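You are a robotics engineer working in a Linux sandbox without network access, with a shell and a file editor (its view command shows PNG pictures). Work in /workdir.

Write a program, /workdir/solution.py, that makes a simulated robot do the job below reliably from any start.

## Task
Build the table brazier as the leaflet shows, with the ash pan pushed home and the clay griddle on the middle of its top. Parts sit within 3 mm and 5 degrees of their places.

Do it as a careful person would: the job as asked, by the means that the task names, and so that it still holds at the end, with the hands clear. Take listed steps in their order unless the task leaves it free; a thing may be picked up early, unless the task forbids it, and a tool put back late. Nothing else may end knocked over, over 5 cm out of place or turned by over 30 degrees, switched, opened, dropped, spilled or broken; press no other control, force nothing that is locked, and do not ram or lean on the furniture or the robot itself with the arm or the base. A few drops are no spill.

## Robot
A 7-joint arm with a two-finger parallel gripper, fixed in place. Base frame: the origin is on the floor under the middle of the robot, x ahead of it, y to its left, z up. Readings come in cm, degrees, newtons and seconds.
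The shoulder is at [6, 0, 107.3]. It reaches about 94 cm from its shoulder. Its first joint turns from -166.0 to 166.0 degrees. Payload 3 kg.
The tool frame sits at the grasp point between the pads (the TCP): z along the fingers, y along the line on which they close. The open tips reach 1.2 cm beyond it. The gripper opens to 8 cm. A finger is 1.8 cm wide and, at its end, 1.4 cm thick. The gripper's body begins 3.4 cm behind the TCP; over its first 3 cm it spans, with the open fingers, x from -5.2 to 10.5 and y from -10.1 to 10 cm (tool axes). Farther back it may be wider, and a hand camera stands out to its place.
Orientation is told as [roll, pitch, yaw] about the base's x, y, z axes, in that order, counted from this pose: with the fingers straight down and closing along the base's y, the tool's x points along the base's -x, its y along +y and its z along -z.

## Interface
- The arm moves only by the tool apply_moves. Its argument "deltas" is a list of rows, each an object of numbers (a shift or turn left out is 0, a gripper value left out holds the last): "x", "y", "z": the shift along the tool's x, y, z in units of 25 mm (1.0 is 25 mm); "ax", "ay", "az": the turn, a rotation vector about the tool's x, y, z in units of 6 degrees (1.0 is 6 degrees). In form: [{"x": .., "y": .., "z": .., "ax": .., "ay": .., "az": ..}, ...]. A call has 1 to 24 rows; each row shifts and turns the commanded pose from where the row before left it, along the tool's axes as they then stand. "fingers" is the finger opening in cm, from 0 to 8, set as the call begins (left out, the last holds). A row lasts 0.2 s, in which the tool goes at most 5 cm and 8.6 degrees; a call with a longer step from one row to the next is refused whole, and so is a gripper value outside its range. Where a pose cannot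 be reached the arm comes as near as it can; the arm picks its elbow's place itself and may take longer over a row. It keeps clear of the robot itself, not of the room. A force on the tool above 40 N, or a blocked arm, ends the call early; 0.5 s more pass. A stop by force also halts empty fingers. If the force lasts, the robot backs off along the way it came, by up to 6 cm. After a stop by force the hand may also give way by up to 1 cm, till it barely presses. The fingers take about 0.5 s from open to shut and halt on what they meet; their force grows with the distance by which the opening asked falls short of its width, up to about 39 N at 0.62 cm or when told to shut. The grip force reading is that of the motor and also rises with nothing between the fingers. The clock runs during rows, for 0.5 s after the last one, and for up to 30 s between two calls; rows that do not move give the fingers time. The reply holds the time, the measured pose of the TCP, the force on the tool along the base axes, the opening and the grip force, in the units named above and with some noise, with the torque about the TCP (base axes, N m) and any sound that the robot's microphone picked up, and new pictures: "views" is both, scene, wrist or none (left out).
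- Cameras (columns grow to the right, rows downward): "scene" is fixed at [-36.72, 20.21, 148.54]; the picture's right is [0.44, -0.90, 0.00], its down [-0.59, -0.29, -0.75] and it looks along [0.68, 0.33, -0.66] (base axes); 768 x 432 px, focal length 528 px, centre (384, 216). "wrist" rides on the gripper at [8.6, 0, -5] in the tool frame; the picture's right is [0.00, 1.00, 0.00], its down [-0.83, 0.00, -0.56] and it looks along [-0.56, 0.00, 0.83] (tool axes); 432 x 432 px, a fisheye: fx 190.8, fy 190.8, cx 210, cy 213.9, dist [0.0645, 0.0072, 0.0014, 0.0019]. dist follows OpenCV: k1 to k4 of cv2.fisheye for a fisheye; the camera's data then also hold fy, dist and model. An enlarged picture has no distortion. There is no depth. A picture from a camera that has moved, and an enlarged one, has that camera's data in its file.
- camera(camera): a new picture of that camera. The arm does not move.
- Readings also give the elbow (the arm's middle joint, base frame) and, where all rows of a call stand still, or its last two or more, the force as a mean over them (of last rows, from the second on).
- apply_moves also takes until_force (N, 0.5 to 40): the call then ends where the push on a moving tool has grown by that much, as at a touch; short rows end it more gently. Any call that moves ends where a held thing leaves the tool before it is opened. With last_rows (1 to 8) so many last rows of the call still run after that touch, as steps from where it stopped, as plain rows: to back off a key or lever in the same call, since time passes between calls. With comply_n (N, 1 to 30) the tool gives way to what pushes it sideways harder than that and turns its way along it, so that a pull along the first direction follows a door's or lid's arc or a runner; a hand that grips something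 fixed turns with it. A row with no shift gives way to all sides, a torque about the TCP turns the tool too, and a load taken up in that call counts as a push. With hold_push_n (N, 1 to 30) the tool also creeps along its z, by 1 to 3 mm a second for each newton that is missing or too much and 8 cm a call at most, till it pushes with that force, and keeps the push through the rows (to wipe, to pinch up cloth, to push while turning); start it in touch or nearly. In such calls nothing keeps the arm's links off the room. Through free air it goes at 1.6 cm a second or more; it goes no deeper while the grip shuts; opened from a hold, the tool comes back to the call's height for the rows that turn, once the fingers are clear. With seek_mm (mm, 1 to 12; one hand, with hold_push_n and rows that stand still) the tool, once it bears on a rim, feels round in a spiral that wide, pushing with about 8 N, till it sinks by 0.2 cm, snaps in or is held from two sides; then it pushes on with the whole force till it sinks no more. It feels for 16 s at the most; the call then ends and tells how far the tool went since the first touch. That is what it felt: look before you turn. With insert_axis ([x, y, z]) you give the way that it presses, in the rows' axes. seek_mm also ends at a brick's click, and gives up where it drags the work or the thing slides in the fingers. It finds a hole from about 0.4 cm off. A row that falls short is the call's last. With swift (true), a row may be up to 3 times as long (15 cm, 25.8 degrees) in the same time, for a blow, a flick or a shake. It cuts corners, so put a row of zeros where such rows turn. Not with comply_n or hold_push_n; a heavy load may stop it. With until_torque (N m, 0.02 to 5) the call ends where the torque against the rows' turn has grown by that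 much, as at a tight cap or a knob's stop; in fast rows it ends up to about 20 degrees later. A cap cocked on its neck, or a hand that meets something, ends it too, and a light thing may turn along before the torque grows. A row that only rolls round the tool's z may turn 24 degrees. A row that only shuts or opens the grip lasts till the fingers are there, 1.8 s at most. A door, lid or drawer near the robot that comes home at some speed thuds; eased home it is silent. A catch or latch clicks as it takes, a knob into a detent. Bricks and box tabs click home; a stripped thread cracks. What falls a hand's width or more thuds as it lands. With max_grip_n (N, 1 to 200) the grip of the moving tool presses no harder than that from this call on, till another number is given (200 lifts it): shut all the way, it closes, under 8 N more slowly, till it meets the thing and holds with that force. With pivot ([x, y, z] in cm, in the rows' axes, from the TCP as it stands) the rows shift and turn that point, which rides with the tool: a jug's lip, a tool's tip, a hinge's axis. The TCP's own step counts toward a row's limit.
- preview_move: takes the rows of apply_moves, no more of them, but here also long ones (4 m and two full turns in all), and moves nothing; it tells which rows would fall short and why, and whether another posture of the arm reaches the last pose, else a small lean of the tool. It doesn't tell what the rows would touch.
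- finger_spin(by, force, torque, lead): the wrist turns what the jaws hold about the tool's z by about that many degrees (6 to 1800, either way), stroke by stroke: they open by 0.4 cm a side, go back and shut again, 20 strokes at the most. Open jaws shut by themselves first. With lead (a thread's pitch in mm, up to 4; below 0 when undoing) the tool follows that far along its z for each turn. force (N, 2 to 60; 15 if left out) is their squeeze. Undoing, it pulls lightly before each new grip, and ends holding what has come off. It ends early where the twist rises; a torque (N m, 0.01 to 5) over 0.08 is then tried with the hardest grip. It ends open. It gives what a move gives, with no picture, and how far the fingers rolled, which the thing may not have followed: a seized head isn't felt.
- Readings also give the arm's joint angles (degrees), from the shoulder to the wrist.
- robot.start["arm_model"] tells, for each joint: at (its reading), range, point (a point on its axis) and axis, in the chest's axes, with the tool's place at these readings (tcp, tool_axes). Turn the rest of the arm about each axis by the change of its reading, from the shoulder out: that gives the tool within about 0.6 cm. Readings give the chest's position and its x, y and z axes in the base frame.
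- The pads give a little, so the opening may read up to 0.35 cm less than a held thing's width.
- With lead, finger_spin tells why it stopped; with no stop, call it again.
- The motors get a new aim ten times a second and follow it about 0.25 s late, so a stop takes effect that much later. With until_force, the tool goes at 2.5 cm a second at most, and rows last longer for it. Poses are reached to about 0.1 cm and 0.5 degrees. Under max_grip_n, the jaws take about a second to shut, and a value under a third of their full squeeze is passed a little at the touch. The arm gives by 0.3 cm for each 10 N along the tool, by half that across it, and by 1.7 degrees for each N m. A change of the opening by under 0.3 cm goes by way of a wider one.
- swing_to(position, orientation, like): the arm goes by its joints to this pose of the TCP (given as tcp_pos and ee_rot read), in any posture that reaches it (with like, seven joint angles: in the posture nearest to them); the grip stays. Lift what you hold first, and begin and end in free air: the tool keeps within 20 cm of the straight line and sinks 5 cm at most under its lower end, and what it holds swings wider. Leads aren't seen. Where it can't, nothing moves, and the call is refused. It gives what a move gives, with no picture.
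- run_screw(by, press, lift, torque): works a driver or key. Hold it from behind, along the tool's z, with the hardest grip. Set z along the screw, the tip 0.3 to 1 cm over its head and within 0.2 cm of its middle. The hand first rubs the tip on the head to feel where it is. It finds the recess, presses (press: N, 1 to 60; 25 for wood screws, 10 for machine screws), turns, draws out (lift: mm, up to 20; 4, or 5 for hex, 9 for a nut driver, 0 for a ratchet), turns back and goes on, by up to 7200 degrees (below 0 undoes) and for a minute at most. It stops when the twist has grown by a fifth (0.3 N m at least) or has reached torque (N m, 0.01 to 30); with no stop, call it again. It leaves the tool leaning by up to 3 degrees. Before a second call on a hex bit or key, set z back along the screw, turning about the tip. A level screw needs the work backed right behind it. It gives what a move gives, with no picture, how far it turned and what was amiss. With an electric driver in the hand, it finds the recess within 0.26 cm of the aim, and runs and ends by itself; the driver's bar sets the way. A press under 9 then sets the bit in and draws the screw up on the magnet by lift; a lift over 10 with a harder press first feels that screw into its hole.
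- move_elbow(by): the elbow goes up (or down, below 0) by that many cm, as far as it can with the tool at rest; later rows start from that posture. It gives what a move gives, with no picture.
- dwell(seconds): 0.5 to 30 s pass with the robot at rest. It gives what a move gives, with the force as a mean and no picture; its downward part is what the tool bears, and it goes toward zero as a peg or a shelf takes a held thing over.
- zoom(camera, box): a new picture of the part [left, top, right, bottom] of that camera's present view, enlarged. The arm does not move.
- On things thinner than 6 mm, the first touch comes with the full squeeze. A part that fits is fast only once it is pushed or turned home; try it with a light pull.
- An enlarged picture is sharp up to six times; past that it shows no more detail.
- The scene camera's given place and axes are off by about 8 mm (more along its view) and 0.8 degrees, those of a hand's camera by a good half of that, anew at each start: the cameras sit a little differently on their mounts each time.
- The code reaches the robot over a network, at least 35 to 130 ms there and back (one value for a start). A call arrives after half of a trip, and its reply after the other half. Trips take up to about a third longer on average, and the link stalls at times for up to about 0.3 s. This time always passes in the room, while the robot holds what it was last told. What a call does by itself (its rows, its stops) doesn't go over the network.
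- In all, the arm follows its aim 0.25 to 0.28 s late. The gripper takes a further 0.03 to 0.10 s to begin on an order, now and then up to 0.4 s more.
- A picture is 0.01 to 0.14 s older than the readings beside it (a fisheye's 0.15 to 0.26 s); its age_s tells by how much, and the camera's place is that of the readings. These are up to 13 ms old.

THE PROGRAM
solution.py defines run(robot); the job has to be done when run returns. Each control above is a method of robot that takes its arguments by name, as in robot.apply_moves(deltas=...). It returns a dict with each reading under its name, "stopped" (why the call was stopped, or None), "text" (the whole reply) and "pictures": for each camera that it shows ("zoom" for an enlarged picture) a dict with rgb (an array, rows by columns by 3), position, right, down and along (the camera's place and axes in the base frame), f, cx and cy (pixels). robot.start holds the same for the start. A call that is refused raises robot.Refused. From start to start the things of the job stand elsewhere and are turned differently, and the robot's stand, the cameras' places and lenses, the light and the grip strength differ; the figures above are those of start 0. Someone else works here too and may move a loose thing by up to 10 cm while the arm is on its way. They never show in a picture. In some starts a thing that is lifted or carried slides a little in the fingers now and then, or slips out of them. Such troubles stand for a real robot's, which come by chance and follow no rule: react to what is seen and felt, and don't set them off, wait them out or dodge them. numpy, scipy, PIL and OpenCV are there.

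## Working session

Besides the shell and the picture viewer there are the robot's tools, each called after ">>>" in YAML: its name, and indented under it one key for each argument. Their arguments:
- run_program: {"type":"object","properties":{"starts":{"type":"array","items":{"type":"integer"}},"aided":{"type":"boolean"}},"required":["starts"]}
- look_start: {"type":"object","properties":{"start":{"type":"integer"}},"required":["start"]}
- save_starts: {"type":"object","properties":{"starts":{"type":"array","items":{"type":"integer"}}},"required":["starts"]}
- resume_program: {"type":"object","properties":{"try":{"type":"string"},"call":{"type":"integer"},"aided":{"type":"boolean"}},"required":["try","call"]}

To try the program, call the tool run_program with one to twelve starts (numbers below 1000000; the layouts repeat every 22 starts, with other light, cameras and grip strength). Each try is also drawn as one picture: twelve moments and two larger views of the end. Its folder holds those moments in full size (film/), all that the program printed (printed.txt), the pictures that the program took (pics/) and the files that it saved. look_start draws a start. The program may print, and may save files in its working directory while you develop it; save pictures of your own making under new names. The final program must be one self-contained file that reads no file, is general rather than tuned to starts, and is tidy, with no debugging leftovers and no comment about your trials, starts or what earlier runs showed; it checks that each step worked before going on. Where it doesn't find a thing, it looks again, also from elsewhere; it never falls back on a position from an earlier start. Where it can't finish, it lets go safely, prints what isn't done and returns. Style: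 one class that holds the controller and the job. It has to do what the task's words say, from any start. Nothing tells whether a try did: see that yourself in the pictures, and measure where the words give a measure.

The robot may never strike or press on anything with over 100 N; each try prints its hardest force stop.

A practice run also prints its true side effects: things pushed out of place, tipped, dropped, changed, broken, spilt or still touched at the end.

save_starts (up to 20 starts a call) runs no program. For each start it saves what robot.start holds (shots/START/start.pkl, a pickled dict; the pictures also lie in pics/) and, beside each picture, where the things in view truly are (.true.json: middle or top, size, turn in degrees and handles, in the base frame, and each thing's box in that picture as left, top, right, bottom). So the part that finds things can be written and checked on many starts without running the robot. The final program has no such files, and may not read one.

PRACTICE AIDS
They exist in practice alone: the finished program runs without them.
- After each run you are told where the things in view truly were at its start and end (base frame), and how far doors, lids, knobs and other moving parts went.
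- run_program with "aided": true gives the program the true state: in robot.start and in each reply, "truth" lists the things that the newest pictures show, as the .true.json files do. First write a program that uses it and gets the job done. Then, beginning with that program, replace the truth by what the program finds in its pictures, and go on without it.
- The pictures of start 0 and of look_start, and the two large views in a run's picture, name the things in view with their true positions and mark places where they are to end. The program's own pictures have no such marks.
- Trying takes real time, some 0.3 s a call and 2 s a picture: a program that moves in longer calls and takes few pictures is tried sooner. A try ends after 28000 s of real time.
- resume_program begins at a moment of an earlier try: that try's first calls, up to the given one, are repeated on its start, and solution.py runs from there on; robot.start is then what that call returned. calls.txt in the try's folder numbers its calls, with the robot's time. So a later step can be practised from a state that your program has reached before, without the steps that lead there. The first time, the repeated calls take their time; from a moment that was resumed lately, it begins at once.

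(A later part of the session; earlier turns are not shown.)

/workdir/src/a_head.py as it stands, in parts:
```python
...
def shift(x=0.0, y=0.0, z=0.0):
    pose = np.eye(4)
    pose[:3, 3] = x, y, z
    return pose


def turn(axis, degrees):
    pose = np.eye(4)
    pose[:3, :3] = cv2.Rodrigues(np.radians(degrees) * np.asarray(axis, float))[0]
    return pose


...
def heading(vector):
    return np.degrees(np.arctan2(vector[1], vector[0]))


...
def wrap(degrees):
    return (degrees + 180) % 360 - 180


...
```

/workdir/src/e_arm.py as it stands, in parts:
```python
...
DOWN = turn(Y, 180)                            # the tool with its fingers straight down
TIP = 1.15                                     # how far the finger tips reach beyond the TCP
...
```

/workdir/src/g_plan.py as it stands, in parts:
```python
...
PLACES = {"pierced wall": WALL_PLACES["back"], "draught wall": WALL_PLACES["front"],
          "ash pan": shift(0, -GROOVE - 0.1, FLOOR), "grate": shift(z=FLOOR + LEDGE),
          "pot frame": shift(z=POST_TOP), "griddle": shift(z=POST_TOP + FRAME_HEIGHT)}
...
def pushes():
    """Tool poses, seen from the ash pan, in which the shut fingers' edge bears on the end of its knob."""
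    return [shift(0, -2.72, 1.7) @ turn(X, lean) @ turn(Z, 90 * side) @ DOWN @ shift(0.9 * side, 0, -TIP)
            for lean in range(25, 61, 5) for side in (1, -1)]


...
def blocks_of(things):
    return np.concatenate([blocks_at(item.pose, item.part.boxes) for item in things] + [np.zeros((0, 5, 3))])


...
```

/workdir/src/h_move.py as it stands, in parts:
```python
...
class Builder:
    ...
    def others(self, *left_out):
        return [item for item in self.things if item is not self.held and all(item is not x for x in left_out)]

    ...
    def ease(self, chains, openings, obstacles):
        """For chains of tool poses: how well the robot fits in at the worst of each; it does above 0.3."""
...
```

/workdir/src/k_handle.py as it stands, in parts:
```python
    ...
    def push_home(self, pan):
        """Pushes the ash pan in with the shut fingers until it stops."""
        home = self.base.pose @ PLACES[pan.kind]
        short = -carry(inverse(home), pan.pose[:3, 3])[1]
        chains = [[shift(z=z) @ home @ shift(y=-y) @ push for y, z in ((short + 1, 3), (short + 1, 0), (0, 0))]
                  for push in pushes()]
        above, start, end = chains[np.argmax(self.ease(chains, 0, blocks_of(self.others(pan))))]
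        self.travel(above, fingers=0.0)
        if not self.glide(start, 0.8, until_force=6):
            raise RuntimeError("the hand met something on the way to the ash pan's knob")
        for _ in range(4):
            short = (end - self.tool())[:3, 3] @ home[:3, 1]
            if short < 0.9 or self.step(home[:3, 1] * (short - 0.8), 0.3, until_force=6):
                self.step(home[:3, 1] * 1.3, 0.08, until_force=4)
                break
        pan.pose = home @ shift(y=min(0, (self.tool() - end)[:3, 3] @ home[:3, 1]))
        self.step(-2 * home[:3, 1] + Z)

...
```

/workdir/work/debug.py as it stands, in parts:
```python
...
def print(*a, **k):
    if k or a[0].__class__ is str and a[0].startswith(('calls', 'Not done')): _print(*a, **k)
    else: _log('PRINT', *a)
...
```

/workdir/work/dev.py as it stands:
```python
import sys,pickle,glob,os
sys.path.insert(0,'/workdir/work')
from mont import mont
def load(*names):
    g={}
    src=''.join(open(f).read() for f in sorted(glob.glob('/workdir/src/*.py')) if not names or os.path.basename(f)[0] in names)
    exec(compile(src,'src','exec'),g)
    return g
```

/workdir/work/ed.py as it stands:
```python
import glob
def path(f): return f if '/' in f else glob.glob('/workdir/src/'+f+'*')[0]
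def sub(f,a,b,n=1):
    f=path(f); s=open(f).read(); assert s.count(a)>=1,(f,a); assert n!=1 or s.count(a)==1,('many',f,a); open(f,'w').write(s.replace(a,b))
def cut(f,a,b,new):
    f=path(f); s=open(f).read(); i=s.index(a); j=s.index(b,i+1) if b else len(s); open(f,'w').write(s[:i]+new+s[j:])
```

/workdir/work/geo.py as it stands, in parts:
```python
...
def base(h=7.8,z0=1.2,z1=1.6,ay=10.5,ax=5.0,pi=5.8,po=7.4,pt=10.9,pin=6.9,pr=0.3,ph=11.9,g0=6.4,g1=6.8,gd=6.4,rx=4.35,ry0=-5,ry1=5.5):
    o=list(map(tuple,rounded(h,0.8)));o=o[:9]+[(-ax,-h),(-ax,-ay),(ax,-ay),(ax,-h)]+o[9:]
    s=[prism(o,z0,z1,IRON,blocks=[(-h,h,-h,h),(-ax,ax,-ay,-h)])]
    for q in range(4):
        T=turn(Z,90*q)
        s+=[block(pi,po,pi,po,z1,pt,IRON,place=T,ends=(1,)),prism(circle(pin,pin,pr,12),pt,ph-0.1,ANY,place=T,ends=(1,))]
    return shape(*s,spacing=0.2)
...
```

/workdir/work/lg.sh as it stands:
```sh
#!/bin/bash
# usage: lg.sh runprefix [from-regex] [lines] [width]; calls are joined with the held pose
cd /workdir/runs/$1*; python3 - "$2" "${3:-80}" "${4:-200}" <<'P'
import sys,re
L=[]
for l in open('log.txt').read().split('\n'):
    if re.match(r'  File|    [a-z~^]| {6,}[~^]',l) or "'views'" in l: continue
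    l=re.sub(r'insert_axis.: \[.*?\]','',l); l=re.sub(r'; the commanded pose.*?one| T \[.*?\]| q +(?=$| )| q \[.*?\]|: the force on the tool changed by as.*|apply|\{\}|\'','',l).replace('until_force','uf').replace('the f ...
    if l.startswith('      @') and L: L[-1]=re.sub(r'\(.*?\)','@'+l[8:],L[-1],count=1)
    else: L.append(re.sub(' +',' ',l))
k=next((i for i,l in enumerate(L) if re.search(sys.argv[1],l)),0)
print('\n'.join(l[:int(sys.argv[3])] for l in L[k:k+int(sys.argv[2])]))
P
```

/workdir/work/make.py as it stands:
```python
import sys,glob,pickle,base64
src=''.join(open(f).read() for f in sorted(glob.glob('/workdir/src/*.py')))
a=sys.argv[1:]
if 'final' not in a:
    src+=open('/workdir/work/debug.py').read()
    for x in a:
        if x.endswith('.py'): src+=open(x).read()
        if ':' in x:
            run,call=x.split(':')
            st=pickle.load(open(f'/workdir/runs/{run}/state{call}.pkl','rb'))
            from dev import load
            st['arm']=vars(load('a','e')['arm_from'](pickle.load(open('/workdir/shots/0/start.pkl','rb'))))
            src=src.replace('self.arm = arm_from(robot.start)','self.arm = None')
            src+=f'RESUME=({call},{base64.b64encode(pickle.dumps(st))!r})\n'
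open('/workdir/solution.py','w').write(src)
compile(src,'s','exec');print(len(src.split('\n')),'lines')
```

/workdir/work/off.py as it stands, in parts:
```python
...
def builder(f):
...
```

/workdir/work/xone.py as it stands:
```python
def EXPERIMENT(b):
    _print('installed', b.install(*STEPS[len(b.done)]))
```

```bash
cd /workdir/work && cat > e42.py <<'EOF'
from off import *
seen=set()
for run in sorted(glob.glob('../runs/08[345]_*')):
    n=int(run.split('start')[1])%22
    f=sorted(glob.glob(run+'/d*_re_ash_pan.pkl'))
    if n in seen or len(f)<3: continue
    b,views=builder(f[-1]); 
    if len(b.done)!=4: continue
    seen.add(n)
    pan=[t for t in b.things if t.kind=='ash pan'][0]
    home = b.base.pose @ PLACES[pan.kind]; short=5.3
    line='%2d r%.0f rel%4.0f '%(n,np.linalg.norm(b.base.pose[:2,3]-(6,0)), wrap(heading(b.base.pose[:3,1])-heading(b.base.pose[:2,3]-(6,0))))
    for roll in (0,15,-15,30,-30):
        opts=[(lean,side) for lean in range(15,61,5) for side in (1,-1)]
        ps=[shift(0, -2.72, 1.7) @ turn(Y,roll) @ turn(X, lean) @ turn(Z, 90 * side) @ DOWN @ shift(0.9 * side, 0, -TIP) for lean,side in opts]
        chains = [[shift(z=z) @ home @ shift(y=-y) @ push for y, z in ((short + 1, 3), (short + 1, 0), (0, 0))] for push in ps]
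        m=b.ease(chains, 0, blocks_of(b.others(pan)))
        if roll==0: line+='old %.2f %s | '%(m[4:].max(),opts[4+m[4:].argmax()])
        line+='%d: %.2f %s  '%(roll,m.max(),opts[m.argmax()])
    print(line)
EOF
python3 e42.py
```

```text
 9 r53 rel  19 old -0.06 (55, 1) | 0: 0.40 (15, -1)  15: 0.79 (25, 1)  -15: -0.02 (25, -1)  30: -0.38 (15, -1)  -30: -0.04 (35, 1)  
10 r48 rel  17 old -0.08 (25, 1) | 0: -0.08 (15, -1)  15: 0.79 (25, 1)  -15: -0.02 (25, -1)  30: 0.39 (30, 1)  -30: 0.29 (20, 1)  
11 r53 rel  31 old 0.79 (35, 1) | 0: 1.12 (15, -1)  15: 0.84 (15, -1)  -15: -0.02 (25, -1)  30: -0.11 (20, 1)  -30: -0.07 (20, -1)  
12 r49 rel  21 old 0.45 (45, 1) | 0: 0.45 (45, 1)  15: 0.79 (25, 1)  -15: -0.02 (25, -1)  30: 0.02 (35, 1)  -30: -0.07 (20, -1)  
13 r55 rel  24 old -0.06 (55, 1) | 0: 0.95 (15, -1)  15: 0.84 (15, -1)  -15: -0.02 (25, -1)  30: 0.54 (25, 1)  -30: -0.07 (35, 1)  
14 r53 rel  31 old 0.79 (35, 1) | 0: 1.12 (15, -1)  15: 0.84 (15, -1)  -15: -0.02 (25, -1)  30: 0.54 (25, 1)  -30: -0.07 (20, -1)  
15 r53 rel  15 old -0.06 (55, 1) | 0: 0.25 (15, -1)  15: 0.79 (25, 1)  -15: -0.02 (25, -1)  30: -0.47 (15, -1)  -30: 0.29 (20, 1)  
16 r53 rel  16 old -0.04 (55, 1) | 0: 0.24 (15, -1)  15: 0.79 (25, 1)  -15: -0.02 (25, -1)  30: 0.54 (25, 1)  -30: 0.29 (20, 1)  
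17 r55 rel  24 old -0.04 (55, 1) | 0: 0.96 (15, -1)  15: 0.84 (15, -1)  -15: -0.02 (25, -1)  30: 0.19 (20, 1)  -30: -0.07 (20, -1)  
18 r62 rel  27 old 0.57 (25, 1) | 0: 1.12 (15, -1)  15: 0.83 (15, -1)  -15: 0.22 (15, -1)  30: 0.54 (25, 1)  -30: -0.03 (35, 1)  
19 r48 rel  17 old -0.08 (25, 1) | 0: -0.08 (15, -1)  15: 0.79 (25, 1)  -15: -0.02 (25, -1)  30: 0.54 (25, 1)  -30: 0.29 (20, 1)  
20 r57 rel -11 old -0.08 (25, 1) | 0: 0.55 (15, -1)  15: 0.01 (15, -1)  -15: 0.84 (15, -1)  30: 0.29 (20, 1)  -30: 0.54 (25, 1)  
21 r60 rel  22 old 0.00 (25, 1) | 0: 1.12 (15, -1)  15: 0.84 (15, -1)  -15: 0.06 (15, -1)  30: -0.59 (15, 1)  -30: -0.02 (35, 1)  
 0 r58 rel  18 old -0.06 (55, 1) | 0: 0.89 (15, -1)  15: 0.84 (15, -1)  -15: -0.02 (25, -1)  30: 0.24 (30, 1)  -30: -0.06 (35, 1)  
 1 r53 rel  31 old 0.79 (35, 1) | 0: 1.12 (15, -1)  15: 0.84 (15, -1)  -15: -0.02 (25, -1)  30: -0.62 (15, 1)  -30: -0.02 (35, 1)  
 2 r55 rel  24 old -0.08 (25, 1) | 0: 0.98 (15, -1)  15: 0.84 (15, -1)  -15: -0.02 (25, -1)  30: -0.13 (20, 1)  -30: -0.04 (35, 1)  
 3 r53 rel  19 old -0.08 (25, 1) | 0: 0.39 (15, -1)  15: 0.79 (25, 1)  -15: -0.02 (25, -1)  30: -0.16 (20, 1)  -30: -0.01 (35, 1)  
 5 r53 rel  16 old -0.08 (25, 1) | 0: 0.24 (15, -1)  15: 0.79 (25, 1)  -15: -0.02 (25, -1)  30: 0.54 (25, 1)  -30: 0.29 (20, 1)  
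 6 r53 rel  31 old 0.79 (35, 1) | 0: 1.12 (15, -1)  15: 0.84 (15, -1)  -15: -0.02 (25, -1)  30: -0.05 (35, 1)  -30: -0.07 (20, -1)  
 7 r51 rel  26 old 0.62 (40, 1) | 0: 0.62 (40, 1)  15: 0.79 (25, 1)  -15: -0.02 (25, -1)  30: 0.54 (25, 1)  -30: -0.07 (20, -1)  
 4 r49 rel  21 old 0.34 (50, 1) | 0: 0.34 (50, 1)  15: 0.79 (25, 1)  -15: -0.02 (25, -1)  30: 0.54 (25, 1)  -30: -0.03 (35, 1)  
```

```bash
cd /workdir/work && cat > p3.py <<'EOF'
from ed import *
sub('g','''    return [shift(0, -2.72, 1.7) @ turn(X, lean) @ turn(Z, 90 * side) @ DOWN @ shift(0.9 * side, 0, -TIP)
            for lean in range(25, 61, 5) for side in (1, -1)]
''','''    return [shift(0, -2.72, 1.7) @ turn(Y, roll) @ turn(X, lean) @ turn(Z, 90 * side) @ DOWN @ shift(0.9 * side, 0, -TIP)
            for roll in (0, 15, -15, 30, -30) for lean in range(15, 51, 5) for side in (1, -1)]
''')
sub('g','''    return [shift(0, -2.72, 1.7) @ turn(Y, roll) @ turn(X, lean) @ turn(Z, 90 * side) @ DOWN @ shift(0.9 * side, 0, -TIP)
''','''    knob = shift(0, -2.72, 1.7)
    return [knob @ turn(Y, roll) @ turn(X, lean) @ turn(Z, 90 * side) @ DOWN @ shift(0.9 * side, 0, -TIP)
''')
sub('k','''        above, start, end = chains[np.argmax(self.ease(chains, 0, blocks_of(self.others(pan))))]
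''','''        merits = self.ease(chains, 0, blocks_of(self.others(pan)))
        if merits.max() <= 0:
            raise RuntimeError("the hand cannot get at the ash pan's knob")
        above, start, end = chains[np.argmax(merits)]
''')
EOF
python3 p3.py; grep -n "argmax" ../src/[g-l]*; sed -n 1,155p ../src/k_handle.py; python3 make.py 085_start592:184 xone.py
```

```text
../src/h_move.py:145:                    ends[n], inner[n] = raised[np.argmax(slack > 2)], angles[np.argmax(slack > 2)]
../src/i_look.py:87:        base.pose, lens = fits[np.argmax(shares)]
../src/i_look.py:133:        return options[int(np.argmax(merits))]
../src/i_look.py:244:            pose = rough[np.argmax(shares)] if shares.max() > max(share + 0.15, 0.45) else base.pose
../src/j_plan.py:125:                    n = np.argmax(np.minimum(merits, 1) - [grip.cost / 2 for grip in firsts] - 9 * (merits < need))
../src/k_handle.py:210:        above, start, end = chains[np.argmax(merits)]
    # ------------------------------------------------------------ handling

    def come_to(self, item, grip, views):
        """Brings the hand above its place at an item, and looks once more. Gives the rest of the way."""
        self.attempts.append(item.pose @ grip.pose)
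        self.travel(approach(grip, item.pose)[0], fingers=float(grip.opening))
        if not self.remeasure(item, views + self.look(points_of(item))):
            raise RuntimeError(f"the {item.kind} is no longer where it was")
        self.attempts[-1] = item.pose @ grip.pose
        return approach(grip, item.pose)[1:]

    def take(self, item, grip, views):
        """Grips an item and lifts it clear."""
        near, goal = self.come_to(item, grip, views)
        free = self.glide(near, until_force=6) and self.step(goal[:3, 3] - self.tool()[:3, 3], 0.4, until_force=5)
        if not free and gap(self.tool(), goal)[0] > 0.35:
            raise RuntimeError(f"the hand met something on the way to the {item.kind}")
        if grip.feel:
            self.glide(goal @ shift(z=grip.feel), 0.1, until_force=3)
        if grip.scoop:
            goal, self.dropped = item.pose @ grip.scoop[-1], item
            self.send(paced([self.tool()] + [item.pose @ pose for pose in grip.scoop], 0.3, 3), until_force=10)
            for opening in np.arange(grip.opening - 1.2, 0.6, -1.2):
                self.rest(fingers=float(opening))
        self.rest(4, fingers=0.0)
        if self.reply["stopped"]:      # a jolt has halted the fingers
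            self.rest(4, fingers=0.0)
        if not max(0.3 * grip.width, grip.width - 0.5) < self.reply["grip_width"] < grip.width + 0.3:
            raise RuntimeError(f"the fingers did not get the {item.kind}")
        off = inverse(goal) @ self.tool()
        kept = np.r_[off[:3, 3], rotation_vector(off)] * (1, 0, 1, 0, 1, 0)
        height = ENTRIES[item.kind] + 1.2 if self.on_base(item) else 3
        rise = [item.pose @ pose for pose in grip.rise]
        unsure = item.fallen or grip.width > 0.5
        become(item, thing(item.kind, item.pose))
        self.held, self.dropped, item.grip, item.source = item, None, grip, self.tool()
        item.in_hand = inverse(grip.carried @ nudge(kept))
        risen = not rise or self.send(paced([self.tool()] + rise, 0.4, 3), until_force=15)
        if not (risen and self.step(height * Z, 0.5, until_force=15)):
            raise RuntimeError(f"the {item.kind} did not come free")
        self.rest(3)
        if item.kind.endswith("wall") and -self.reply.get("mean force", self.reply["ft_force"])[2] > WALL_WEIGHT + 1:
            raise RuntimeError(f"something came up with the {item.kind}")
        if unsure:
            self.sight(over_base=False)
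            if (item.in_hand @ grip.carried)[2, 3] > 0.8:
                raise RuntimeError(f"the {item.kind} has slid towards the finger tips")

    def on_base(self, item):
        return np.abs(carry(inverse(self.base.pose), middle(item))[:2]).max() < 7.5

    def servo(self, pose, tolerance=0.045):
        """Brings the held item to a pose, correcting until its lowest points are there."""
        item = self.held
        points = item.part.points[item.part.points[:, 2] < item.part.points[:, 2].min() + 0.05]
        slack = tolerance * np.array([3 if item.kind.endswith("wall") else 1, 1, 3])
        for attempt in range(7):
            error = (carry(inverse(pose) @ item.pose, points) - points).mean(0)
            if gap(pose, item.pose)[1] > 0.35 + 0.05 * attempt:
                self.glide(pose @ inverse(item.in_hand), 0.4, until_force=6)
            elif np.any(np.abs(error) > slack):
                self.step(-pose[:3, :3] @ np.where(np.abs(error) > 0.2, error, 0.65 * error), 0.4, until_force=6)
            else:
                break

    def sweep(self, way):
        """Draws the held wall across the tops of the posts, bearing on them lightly. Tells whether it sank in."""
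        item, rim = self.held, self.held.pose[2, 3]
        for _ in range(4):
            self.bear([shift(*length * way) @ self.tool() for length in (0.04, 0.08, 0.12)], 2)
            if item.pose[2, 3] < rim - 0.16:
                return True
        return False

    def enter(self, place):
        """Brings the held item's lower edge in between the posts or over the pins, feeling for the way."""
        item = self.held
        wall, aslant = item.kind.endswith("wall"), item.grip.aslant
        first, enough = 0.4 if aslant else 0.65, 1.4 if wall else 0.42

        def depth():
            return mouth[2, 3] - item.pose[2, 3]

        for number, offset in enumerate(trials(item.kind)):
            if wall or number < 2 or number % 3 == 0:
                self.sight()
            mouth = shift(z=ENTRIES[item.kind]) @ self.base.pose @ place
            lean = np.clip(slant(item.pose[:3, 2]), HANG, 24) * aslant      # a weak grip lets it sag
            self.servo(shift(z=0.4) @ mouth @ offset @ turn(X, lean))
            self.step((depth() - first) * Z, 0.08, until_force=3)
            if wall and depth() < first - 0.2 and self.sweep(-mouth[:3, 1]) and depth() < first:
                self.step((depth() - first) * Z, 0.08, until_force=3)
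            for force in (4, 6, 8) if aslant and depth() > 0.2 else ():
                upright = shift(*item.pose[:3, 3] - mouth[:3, 3] - 0.3 * Z) @ mouth
                poses = [pose @ inverse(item.in_hand) for pose in between(item.pose, upright, 0.1, 1.5)]
                if self.send(poses, until_force=force):
                    break
            for _ in range(3 if wall else 0):
                if 0.15 < depth() < enough and not self.step((depth() - enough - 0.2) * Z, 0.15, until_force=4):
                    self.bear([self.tool()] * 4, 4, comply_n=1.5)
            if depth() > enough:
                return
            self.step(max(depth() + 0.45, 0.8) * Z)
        raise RuntimeError(f"the {item.kind} does not go in")

    def feed(self, place):
        """Brings the held ash pan through the notch and in between the rails, trying to either side if it catches."""
        item = self.held
        self.sight()
        start, _, inside = way_home(item.kind, self.base.pose @ place)

        def short():
            return (inside - item.pose)[:3, 3] @ inside[:3, 1]

        for x in (0, 0, 0.15, -0.15, 0.3, -0.3):
            self.servo(start @ shift(x), 0.06)
            if self.step(short() * inside[:3, 1], 0.3, until_force=5):
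                return
            start = inside @ shift(y=-short() - 0.5)
        raise RuntimeError("the ash pan does not go through the notch")

    def sink(self, level):
        """Lowers the held item till it rests. Tells whether it does so at about this height."""
        item, stalls = self.held, 0

        def height():
            return item.pose[2, 3] - level

        while stalls < 3:
            above = height()
            if above > 0.7 and not self.step(-(above - 0.45) * Z, 0.4, until_force=6):
                if "blocked" in self.reply["stopped"]:
                    break
                self.rest(4, comply_n=1.5)
            elif not self.step(-(height() + 0.5) * Z, 0.1, until_force=4) and height() < 0.35:
                return True
            stalls += not 0 <= height() <= above - 0.4
        return False

    def let_go(self):
        item, self.held = self.held, None
        self.rest(3, fingers=float(item.grip.release))
        back = self.tool() @ shift(z=-(2.2 if item.grip.short else 0.8))
        self.send([back] + between(back, shift(z=5) @ back, 1.5, 6), until_force=10)

    def release_height(self, goal):
        """How far above its place the held wall has to be let go, for the hand and the wrist to keep clear."""
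        item, obstacles = self.held, blocks_of(self.others())
        heights = np.arange(item.grip.short, 7.7, 0.5)
        joints, _ = postures(self.arm, [shift(z=z) @ goal @ inverse(item.in_hand) for z in heights], self.joints())
        return next((z for z, angles in zip(heights, joints) if self.arm_room(angles, obstacles) > -1), heights[-1])

    def fit_in(self, place):
        """Brings the held item to its place on the base and lets go."""
        item = self.held
2367 lines
```

>>> resume_program:
  try: "085_start592"
  call: 184

```text
start 592: the program ran to its end; ended at 411 s after 13 calls; force stops 0; side effects: none; picture: runs/086_start592/film.png
truly, at the start (base frame, cm): pierced wall middle [48.3, 26.9, 79.3], turned -40.0 degrees; handle wall middle [57.8, 36.3, 75.8], turned -34.0 degrees; handle wall middle [45.7, 60.5, 75.5], turned -42.0 degrees; draught wall middle [46.1, 24.4, 79.3], turned -40.0 degrees; ash pan middle [71.6, 23.4, 75.7], turned -63.0 degrees; fire grate middle [80.1, 41.6, 75.5], turned 47.0 degrees; pot frame middle [31.1, 71.1, 75.0], turned -45.0 degrees; clay griddle middle [14.5, 60.7, 75.5], turned 39.0 degrees; wall rack middle [50.1, 29.0, 75.1], turned -40.0 degrees; brazier base middle [37.2, 46.4, 79.9], turned -45.0 degrees
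truly, at the end (base frame, cm): pierced wall middle [42.9, 51.9, 80.3], turned -45.0 degrees; handle wall middle [43.1, 42.6, 80.3], turned -135.0 degrees; handle wall middle [33.5, 52.2, 80.3], turned 45.0 degrees; draught wall middle [33.6, 42.8, 80.3], turned -45.0 degrees; ash pan middle [36.8, 45.9, 77.5], turned -45.0 degrees; fire grate middle [80.1, 41.6, 75.5], turned 47.0 degrees; pot frame middle [31.1, 71.1, 75.0], turned -45.0 degrees; clay griddle middle [14.5, 60.7, 75.5], turned 39.0 degrees; brazier base middle [37.2, 46.4, 79.9], turned -45.0 degrees; wall rack middle [50.1, 29.0, 75.1], turned -40.0 degrees; brazier leaflet middle [61.4, 66.4, 87.3], turned -45.0 degrees
installed True
calls 197 t 410.8 real 28 cpu 2
```

```bash
cd /workdir/work && ./lg.sh 086_start592 '' 30 170; ./lg.sh 085_start588 'INSTALL pot' 110 165
```

```text
INSTALL ash pan call 185 cpu 1
ROUND call 185
 #186 t387.4 16 (-2.45 -8.11 16.40 | -0.4 10.1 -167.5) F [-0.2, -0.2, 0.3] w 3.29 0.0 
 BASE (-0.02 -0.21 -0.01 | -0.0 -0.0 0.0) 0.65/1069
REMEASURE ash pan True (-0.03 -12.17 1.48 | 0.8 0.2 0.0) change (-0.03 0.03 -0.32 | 0.8 0.2 0.0) d001_re_ash_pan
 #189 t392.2 14 {fingers: 0.0} (-0.15 -17.05 7.36 | 15.7 14.2 -86.0) F [-0.6, -0.1, 0.1] w 0.0 26.0 
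 #190 t394.0 4 {uf: 6} (-0.22 -17.16 4.50 | 15.5 14.7 -86.1) F [-0.2, 0.1, 0.0] w 0.0 26.6
 #191 t398.6 20 {uf: 6} (-0.15 -11.32 4.34 | 15.5 14.6 -86.1) F [-0.5, 0.5, 0.2] w 0.0 26.6 
 #192 t401.7 17 {uf: 4} (-0.20 -10.73 4.33 | 15.5 14.6 -86.1) F [0.1, 0.6, -0.2] w 0.0 26.5 STOP 13
 #193 t402.7 2 (-0.17 -12.70 5.41 | 15.5 14.7 -86.1) F [0.5, -1.1, 0.1] w 0.0 27.1
ROUND call 193
 #194 t408.4 24 (1.72 -1.76 16.42 | -2.0 7.1 106.6) F [-0.2, 0.4, 0.5] w 0.0 26.2 
 #195 t409.9 5 (0.81 0.14 16.33 | -0.2 10.2 71.4) F [0.5, 0.8, 0.5] w 0.0 27.1
 BASE (0.03 0.06 0.03 | -0.0 0.0 -0.1) 0.67/1148
REMEASURE ash pan True (0.06 -6.69 1.77 | 0.4 -0.0 0.3) change (0.06 0.13 -0.03 | 0.4 -0.0 0.3) d002_re_ash_pan

INSTALL pot frame call 239 cpu 86
ROUND call 239
 #240 t468.9 9 (-25.91 11.71 14.08 | -0.2 -5.2 9.6) F [0.3, 0.2, 0.0] w 2.97 0.0 
REMEASURE pot frame True (-25.18 11.91 0.08 | 0.0 -0.0 91.1) change (0.09 0.17 -0.00 | -0.0 -0.0 -0.0) d033_re_pot_frame
TAKE pot frame (0.00 6.50 1.65 | 0.0 -0.0 180.0) open 4.16 scoop 0 short 0.0
 #243 t477.1 24 {fingers: 4.16} (-30.09 11.80 9.52 | 0.2 0.9 -164.3) F [0.3, -0.9, -0.4] w 4.17 0.1 
 #244 t479.7 10 {fingers: 4.16} (-31.56 11.82 7.91 | -0.3 0.0 -88.8) F [-0.4, 0.9, 0.2] w 4.17 0.1 
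 #245 t481.3 move_0 {by: 6.3} (-31.56 11.86 7.94 | -0.3 0.0 -89.0) F [-0.1, 1.4, -0.4] w 4.17 0.0 
REMEASURE pot frame True (-25.21 11.90 0.08 | 0.0 -0.0 91.1) change (-0.01 0.02 0.00 | -0.0 -0.0 -0.0) d034_re_pot_frame
 #248 t484.4 3 {uf: 6} (-31.60 11.94 4.31 | -0.2 0.1 -89.0) F [0.7, -0.2, 0.2] w 4.17 0.2
 #249 t486.3 7 {uf: 5} (-31.75 11.72 1.57 | -0.2 0.0 -89.0) F [-0.1, 0.7, -0.5] w 4.17 0.1 
 #250 t487.9 4 {fingers: 0.0} (-31.73 11.72 1.56 | -0.2 0.0 -89.0) F [0.82, -0.5, 0.0] w 2.55 43.8
 #251 t489.7 6 {uf: 15} @(-25.35 11.84 3.10 | 0.3 0.2 91.2) F [0.2, 0.0, -3.8] w 2.39 44.1
 #252 t490.8 3 (-31.79 11.66 4.61 | -0.4 -0.2 -88.9) F [0.28, 0.01, -3.86] w 2.39 43.5
SIGHT pot frame base (-0.00 -0.00 0.00 | -0.0 0.0 0.0) item (-25.40 11.81 2.42 | 0.7 0.3 91.0) from grip (0.07 -0.00 0.46 | 0.4 -0.1 0.1) [0.81/365] d035_sight_pot_f
 #254 t497.0 18 (-6.42 -0.20 15.31 | 0.9 0.0 -90.1) F [-0.3, 0.2, -4.1] w 2.39 43.8 
 BASE (0.03 0.02 -0.01 | 0.0 -0.0 -0.3) 0.47/896
SIGHT pot frame base (0.03 0.02 -0.01 | 0.0 -0.0 -0.3) item (-0.03 -0.19 13.21 | -0.6 0.0 90.1) from grip (0.07 -0.02 0.48 | 0.3 -0.1 0.2) [0.88/366, 0.87/368, 0.67/
 #258 t505.9 3 {uf: 6} @(0.02 0.11 12.28 | -0.0 -0.4 90.1) F [0.7, -0.1, -4.1] w 2.39 44.0
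 #259 t506.6 1 {uf: 6} @(0.02 0.12 12.33 | -0.0 -0.4 90.1) F [0.0, 0.1, -4.0] w 2.39 43.5
 #260 t507.4 1 {uf: 6} @(-0.05 -0.00 12.32 | -0.0 -0.4 90.1) F [-0.5, -0.1, -3.4] w 2.39 43.8
 #261 t508.2 1 {uf: 6} @(-0.06 -0.01 12.30 | -0.0 -0.4 90.1) F [0.1, 0.1, -4.5] w 2.39 44.2
 #262 t508.9 1 {uf: 6} @(0.04 0.06 12.26 | -0.0 -0.4 90.1) F [-0.5, 0.3, -2.6] w 2.39 43.3
 #263 t509.7 1 {uf: 6} @(0.01 0.05 12.33 | -0.0 -0.4 90.1) F [0.5, 1.2, -4.0] w 2.39 43.7
 #264 t510.5 1 {uf: 6} @(0.06 -0.04 12.31 | -0.0 -0.4 90.1) F [-0.9, -0.7, -4.7] w 2.39 44.3
 #265 t513.1 14 {uf: 3} @(0.00 -0.14 11.56 | 0.3 -0.4 90.1) F [-0.5, 0.3, -3.9] w 2.39 43.8 STOP 9
 #266 t513.9 1 @(0.10 -0.11 12.46 | 0.3 -0.3 90.1) F [0.9, 0.0, -3.3] w 2.39 43.8
 BASE (0.04 -0.01 -0.01 | 0.0 -0.0 0.2) 0.50/862
SIGHT pot frame base (0.04 -0.01 -0.01 | 0.0 -0.0 0.2) item (0.02 -0.07 12.40 | 0.4 -0.2 89.9) from grip (0.07 -0.01 0.47 | 0.4 -0.2 0.1) [0.86/366, 0.83/368, 0.66/2
 #270 t521.5 1 {uf: 6} @(-0.09 -0.10 12.26 | 0.1 0.0 89.9) F [1.0, 0.3, -3.9] w 2.39 44.3
 #271 t522.3 1 {uf: 6} @(-0.00 0.02 12.26 | 0.1 0.0 89.9) F [0.4, 0.1, -2.8] w 2.39 43.4
 #272 t524.3 13 {uf: 3} @(-0.04 0.12 11.89 | -0.0 0.0 89.8) F [-1.7, -0.9, -3.1] w 2.39 43.7 STOP 7
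 #273 t525.1 1 @(0.03 0.07 12.70 | 0.2 0.0 89.9) F [0.0, 0.6, -3.0] w 2.39 43.9
 #274 t525.9 1 {uf: 6} @(-0.01 0.21 12.33 | 0.1 0.0 89.9) F [-0.4, -0.7, -3.5] w 2.39 44.4
 #275 t526.6 1 {uf: 6} @(-0.09 0.07 12.27 | 0.1 0.0 89.9) F [0.6, 0.2, -3.9] w 2.39 44.0
 #276 t527.4 1 {uf: 6} @(-0.07 -0.03 12.20 | 0.1 0.0 89.9) F [0.0, -0.7, -4.1] w 2.39 43.6
 #277 t528.2 1 {uf: 6} @(0.04 0.24 12.30 | 0.1 0.0 89.9) F [0.3, 0.3, -4.0] w 2.39 44.0
 #278 t528.9 1 {uf: 6} @(0.07 0.14 12.36 | 0.1 0.0 89.9) F [0.5, 0.4, -4.5] w 2.39 44.6
 #279 t529.7 1 {uf: 6} @(0.07 0.15 12.35 | 0.1 0.0 89.9) F [-0.1, -0.3, -4.1] w 2.39 43.6
 #280 t530.5 1 {uf: 6} @(-0.03 0.10 12.44 | 0.1 0.0 89.9) F [0.1, 1.4, -3.6] w 2.39 43.7
 #281 t532.5 15 {uf: 3} @(-0.03 0.13 11.92 | -0.0 0.0 89.8) F [-1.1, -0.4, -2.3] w 2.39 44.3 STOP 7
 #282 t533.2 1 @(0.09 0.11 12.61 | 0.2 0.0 89.9) F [-0.1, 0.1, -4.5] w 2.39 44.0
 BASE (-0.05 0.00 -0.01 | 0.0 -0.0 -0.1) 0.50/808
SIGHT pot frame base (-0.05 0.00 -0.01 | 0.0 -0.0 -0.1) item (0.14 0.09 12.66 | 0.1 0.0 90.0) from grip (0.06 -0.01 0.48 | 0.3 -0.2 0.2) [0.88/365, 0.84/368, 0.65/21
 #286 t540.6 2 {uf: 6} @(-0.15 0.08 12.38 | 0.1 0.0 90.0) F [0.5, -0.1, -4.5] w 2.39 44.1
 #287 t542.9 15 {uf: 3} @(-0.20 0.03 11.87 | -0.1 0.0 90.0) F [0.5, -0.1, -3.4] w 2.39 44.3 STOP 9
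 #288 t543.6 1 @(-0.26 0.06 12.58 | 0.2 0.0 90.0) F [-0.8, 0.0, -4.1] w 2.39 43.6
 #289 t544.4 1 {uf: 6} @(-0.11 0.04 12.35 | 0.2 0.0 90.0) F [0.3, -0.1, -3.5] w 2.39 44.1
 #290 t545.2 1 {uf: 6} @(-0.17 -0.11 12.34 | 0.1 0.0 90.0) F [-0.3, 0.5, -4.3] w 2.39 43.8
 #291 t546.0 1 {uf: 6} @(-0.07 -0.03 12.39 | 0.2 0.0 90.0) F [0.2, 0.4, -4.5] w 2.39 43.6
 #292 t549.5 15 {uf: 3} @(-0.06 -0.08 11.20 | 0.1 0.0 90.0) F [-0.6, -0.4, -3.4] w 2.39 43.5 
 #293 t551.2 8 {uf: 4} @(-0.03 0.02 10.98 | -0.1 0.0 90.0) F [0.6, -0.6, -3.1] w 2.39 43.9 STOP 5
 #294 t552.6 3 {fingers: 4.16} (-6.45 -0.03 13.08 | 0.4 0.1 -89.8) F [0.02, -0.02, -0.41] w 4.19 0.1
 #295 t555.5 5 {uf: 10} (-6.58 -0.06 18.98 | 0.4 0.1 -89.8) F [-0.1, 0.1, -0.5] w 4.19 0.2
ROUND call 295
 #296 t561.2 24 (-0.24 -0.36 22.51 | 5.7 -0.2 84.0) F [1.6, -1.0, 0.0] w 4.19 0.1 
 #297 t564.4 13 (2.54 -0.69 24.62 | -0.1 10.0 -15.3) F [0.3, -0.2, -0.6] w 4.19 0.1 
 BASE (0.02 0.08 0.00 | -0.0 -0.0 -0.0) 0.72/1000
REMEASURE pot frame True (0.03 -0.04 10.95 | -0.2 0.1 90.2) change (-0.04 -0.03 0.05 | -0.2 0.1 0.2) d039_re_pot_frame
INSTALL griddle call 299 cpu 109
ROUND call 299
 #300 t567.9 9 (-22.90 -10.66 14.67 | 0.2 -4.8 10.6) F [0.5, -0.1, -1.5] w 4.19 0.1 
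REMEASURE griddle True (-21.95 -10.36 0.11 | 0.0 -0.0 67.4) change (-0.06 0.07 0.00 | -0.0 -0.0 -0.7) d040_re_griddle
TAKE griddle (7.68 0.08 2.79 | 0.0 15.0 90.0) open 2.65 scoop 0 short 0.0
 #303 t575.1 20 {fingers: 2.65} (-18.98 -3.00 8.93 | -0.1 15.2 157.7) F [-0.1, -0.4, 0.6] w 2.7 0.0 
REMEASURE griddle True (-21.96 -10.36 0.11 | 0.0 -0.0 67.3) change (-0.00 0.01 0.00 | -0.0 -0.0 -0.1) d041_re_griddle
 #306 t578.1 3 {uf: 6} (-19.07 -3.17 5.38 | 0.3 14.9 157.6) F [0.1, -0.6, -0.3] w 2.7 0.0
 #307 t580.1 7 {uf: 5} (-18.91 -3.23 3.00 | 0.3 14.9 157.6) F [0.4, -0.2, -0.3] w 2.7 0.0 
 #308 t581.6 4 {fingers: 0.0} (-18.88 -3.26 3.01 | 0.0 14.6 157.3) F [-0.05, 0.41, 0.11] w 1.0 43.9
 #309 t583.4 6 {uf: 15} @(-21.95 -10.27 3.20 | -0.1 -0.4 67.3) F [-1.1, 0.2, -2.4] w 1.0 44.2
 #310 t584.6 3 (-18.86 -3.19 6.06 | 0.1 14.7 157.3) F [0.0, 0.0, -2.43] w 1.0 44.3
SIGHT griddle base (0.00 0.00 0.00 | -0.0 0.0 0.0) item (-21.93 -10.28 3.26 | -0.8 0.1 67.1) from grip (-0.16 0.01 0.01 | -0.0 0.9 0.2) [0.72/174] d042_sight_griddle
 #312 t590.2 18 (7.71 0.04 16.89 | 0.0 14.0 90.4) F [0.4, 0.3, -3.2] w 1.0 43.8 
 BASE (-0.02 -0.06 0.01 | -0.0 0.0 0.4) 0.60/418
SIGHT griddle base (-0.02 -0.06 0.01 | -0.0 0.0 0.4) item (-0.12 0.12 13.94 | 0.8 -0.1 0.0) from grip (-0.14 0.12 0.12 | 0.1 0.1 0.0) [0.69/170, 0.81/170, 0.74/181] 
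 #316 t597.3 2 {uf: 6} @(0.04 -0.01 13.50 | 0.1 -0.2 0.0) F [0.5, 0.3, -2.5] w 0.97 43.9
 #317 t598.8 11 {uf: 4} @(0.01 -0.05 13.41 | 0.1 0.1 0.1) F [0.3, 0.5, -1.7] w 0.97 43.5 STOP 4
 #318 t599.9 10 {uf: 4} @(0.08 0.02 13.43 | 0.1 0.1 0.1) F [0.9, 0.8, -2.0] w 0.97 43.9 STOP 3
 #319 t601.0 10 {uf: 4} @(0.13 -0.04 13.40 | 0.1 -0.0 0.1) F [-0.1, -0.6, -1.6] w 0.97 44.5 STOP 3
RAISE in advance the griddle does not come to rest where it should
PRINT the griddle does not come to rest where it should
 #320 t601.8 1 {uf: 15} @(0.14 -0.04 13.41 | 0.1 -0.0 0.1) F [0.04, 0.17, -2.22] w 0.97 44.3
 #321 t606.2 18 (-19.03 -3.06 7.03 | -0.0 14.5 156.4) F [0.1, -0.6, -3.0] w 0.97 43.2 
 #322 t607.0 1 {uf: 6} @(-22.05 -10.20 4.05 | -0.1 -0.1 66.9) F [-0.1, 0.3, -2.4] w 0.97 44.0
 #323 t607.7 1 {uf: 6} @(-21.99 -10.27 4.08 | -0.1 -0.2 66.9) F [0.5, 0.6, -3.3] w 0.97 44.0
 #324 t611.4 15 {uf: 4} @(-21.97 -10.13 0.40 | 0.0 -0.0 67.0) F [-0.3, 0.2, -2.0] w 0.97 44.0 STOP 15
 #325 t612.5 3 {fingers: 2.65} (-18.88 -2.92 3.37 | 0.2 14.8 157.0) F [-0.21, -0.11, -0.2] w 2.67 0.0
 #326 t615.4 5 {uf: 10} (-19.18 -3.10 9.19 | 0.1 14.8 157.4) F [-0.2, 0.6, -0.1] w 2.67 0.1
 #327 t617.6 5 {uf: 10, fingers: 4.17} (-19.13 -2.86 13.16 | 0.1 14.8 157.5) F [0.0, -0.7, 0.1] w 4.16 0.0
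AGAIN call 327
 #328 t620.1 9 (-22.77 -5.97 23.23 | 0.3 19.9 100.4) F [-0.7, -0.1, -0.2] w 4.16 0.0 
 #330 t623.7 11 (-25.36 -12.28 23.41 | 0.0 -5.3 30.3) F [0.4, -0.4, -0.3] w 4.16 0.1 
 #331 t624.7 move_0 {by: 0.58} (-25.33 -12.25 23.41 | -0.1 -5.2 30.4) F [-0.3, -0.5, -1.0] w 4.16 0.0 
 #333 t629.9 19 (-17.91 -10.76 23.22 | 0.1 -5.1 170.3) F [0.2, -0.4, 0.5] w 4.16 0.0 
 BASE (0.09 -0.02 0.06 | -0.0 0.0 -0.3) 0.73/2206
FOUND griddle 0.85 (-21.95 -10.21 0.04 | 0.0 -0.0 67.5) fallen False placed False d044_again
ROUND call 334
 #335 t642.2 22 (-22.94 -10.40 14.78 | 0.1 -4.6 10.6) F [0.3, 0.0, -0.7] w 4.16 0.2 
REMEASURE griddle True (-21.98 -10.20 0.04 | 0.0 -0.0 67.6) change (0.00 0.03 0.00 | -0.0 -0.0 0.1) d045_re_griddle
TAKE griddle (-7.68 0.08 2.79 | 0.0 15.0 90.0) open 2.65 scoop 0 short 0.0
 #338 t649.4 20 {fingers: 2.65} (-24.94 -17.18 8.79 | -0.3 15.1 157.6) F [-0.4, -0.1, 0.5] w 2.69 0.1 
REMEASURE griddle True (-22.00 -10.21 0.04 | 0.0 -0.0 67.0) change (-0.02 0.02 -0.00 | -0.0 0.0 -0.6) d046_re_griddle
 #341 t652.3 3 {uf: 6} (-24.98 -17.21 5.32 | 0.2 14.9 157.2) F [-0.1, 0.3, 0.1] w 2.69 0.1
 #342 t654.2 7 {uf: 5} (-25.09 -17.25 2.89 | 0.2 14.9 157.1) F [0.4, -0.1, -0.1] w 2.69 0.1 
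 #343 t655.8 4 {fingers: 0.0} (-25.09 -17.27 2.90 | 0.2 14.9 157.1) F [-0.25, 0.04, 0.09] w 0.98 43.8
 #344 t657.8 7 {uf: 15} @(-22.04 -10.30 2.86 | 0.1 0.1 67.1) F [0.4, -0.9, -1.8] w 0.98 44.0 
 #345 t658.9 3 (-25.07 -17.30 5.73 | 0.2 14.8 157.1) F [0.08, -0.27, -2.28] w 0.98 43.7
SIGHT griddle base (-0.00 0.00 0.00 | 0.0 0.0 0.0) item (-22.00 -10.16 2.85 | 0.0 -0.0 66.3) from grip (-0.07 -0.13 0.07 | -0.0 0.1 0.7) [0.74/130] d047_sight_griddl
 #347 t664.5 18 (-7.65 0.00 17.08 | 0.2 14.8 90.8) F [-0.1, 0.0, -1.7] w 0.98 44.5 
 BASE (-0.04 -0.03 0.00 | -0.0 0.0 -0.3) 0.59/512
```

```bash
cd /workdir/work && python3 make.py
```

```text
2364 lines
```

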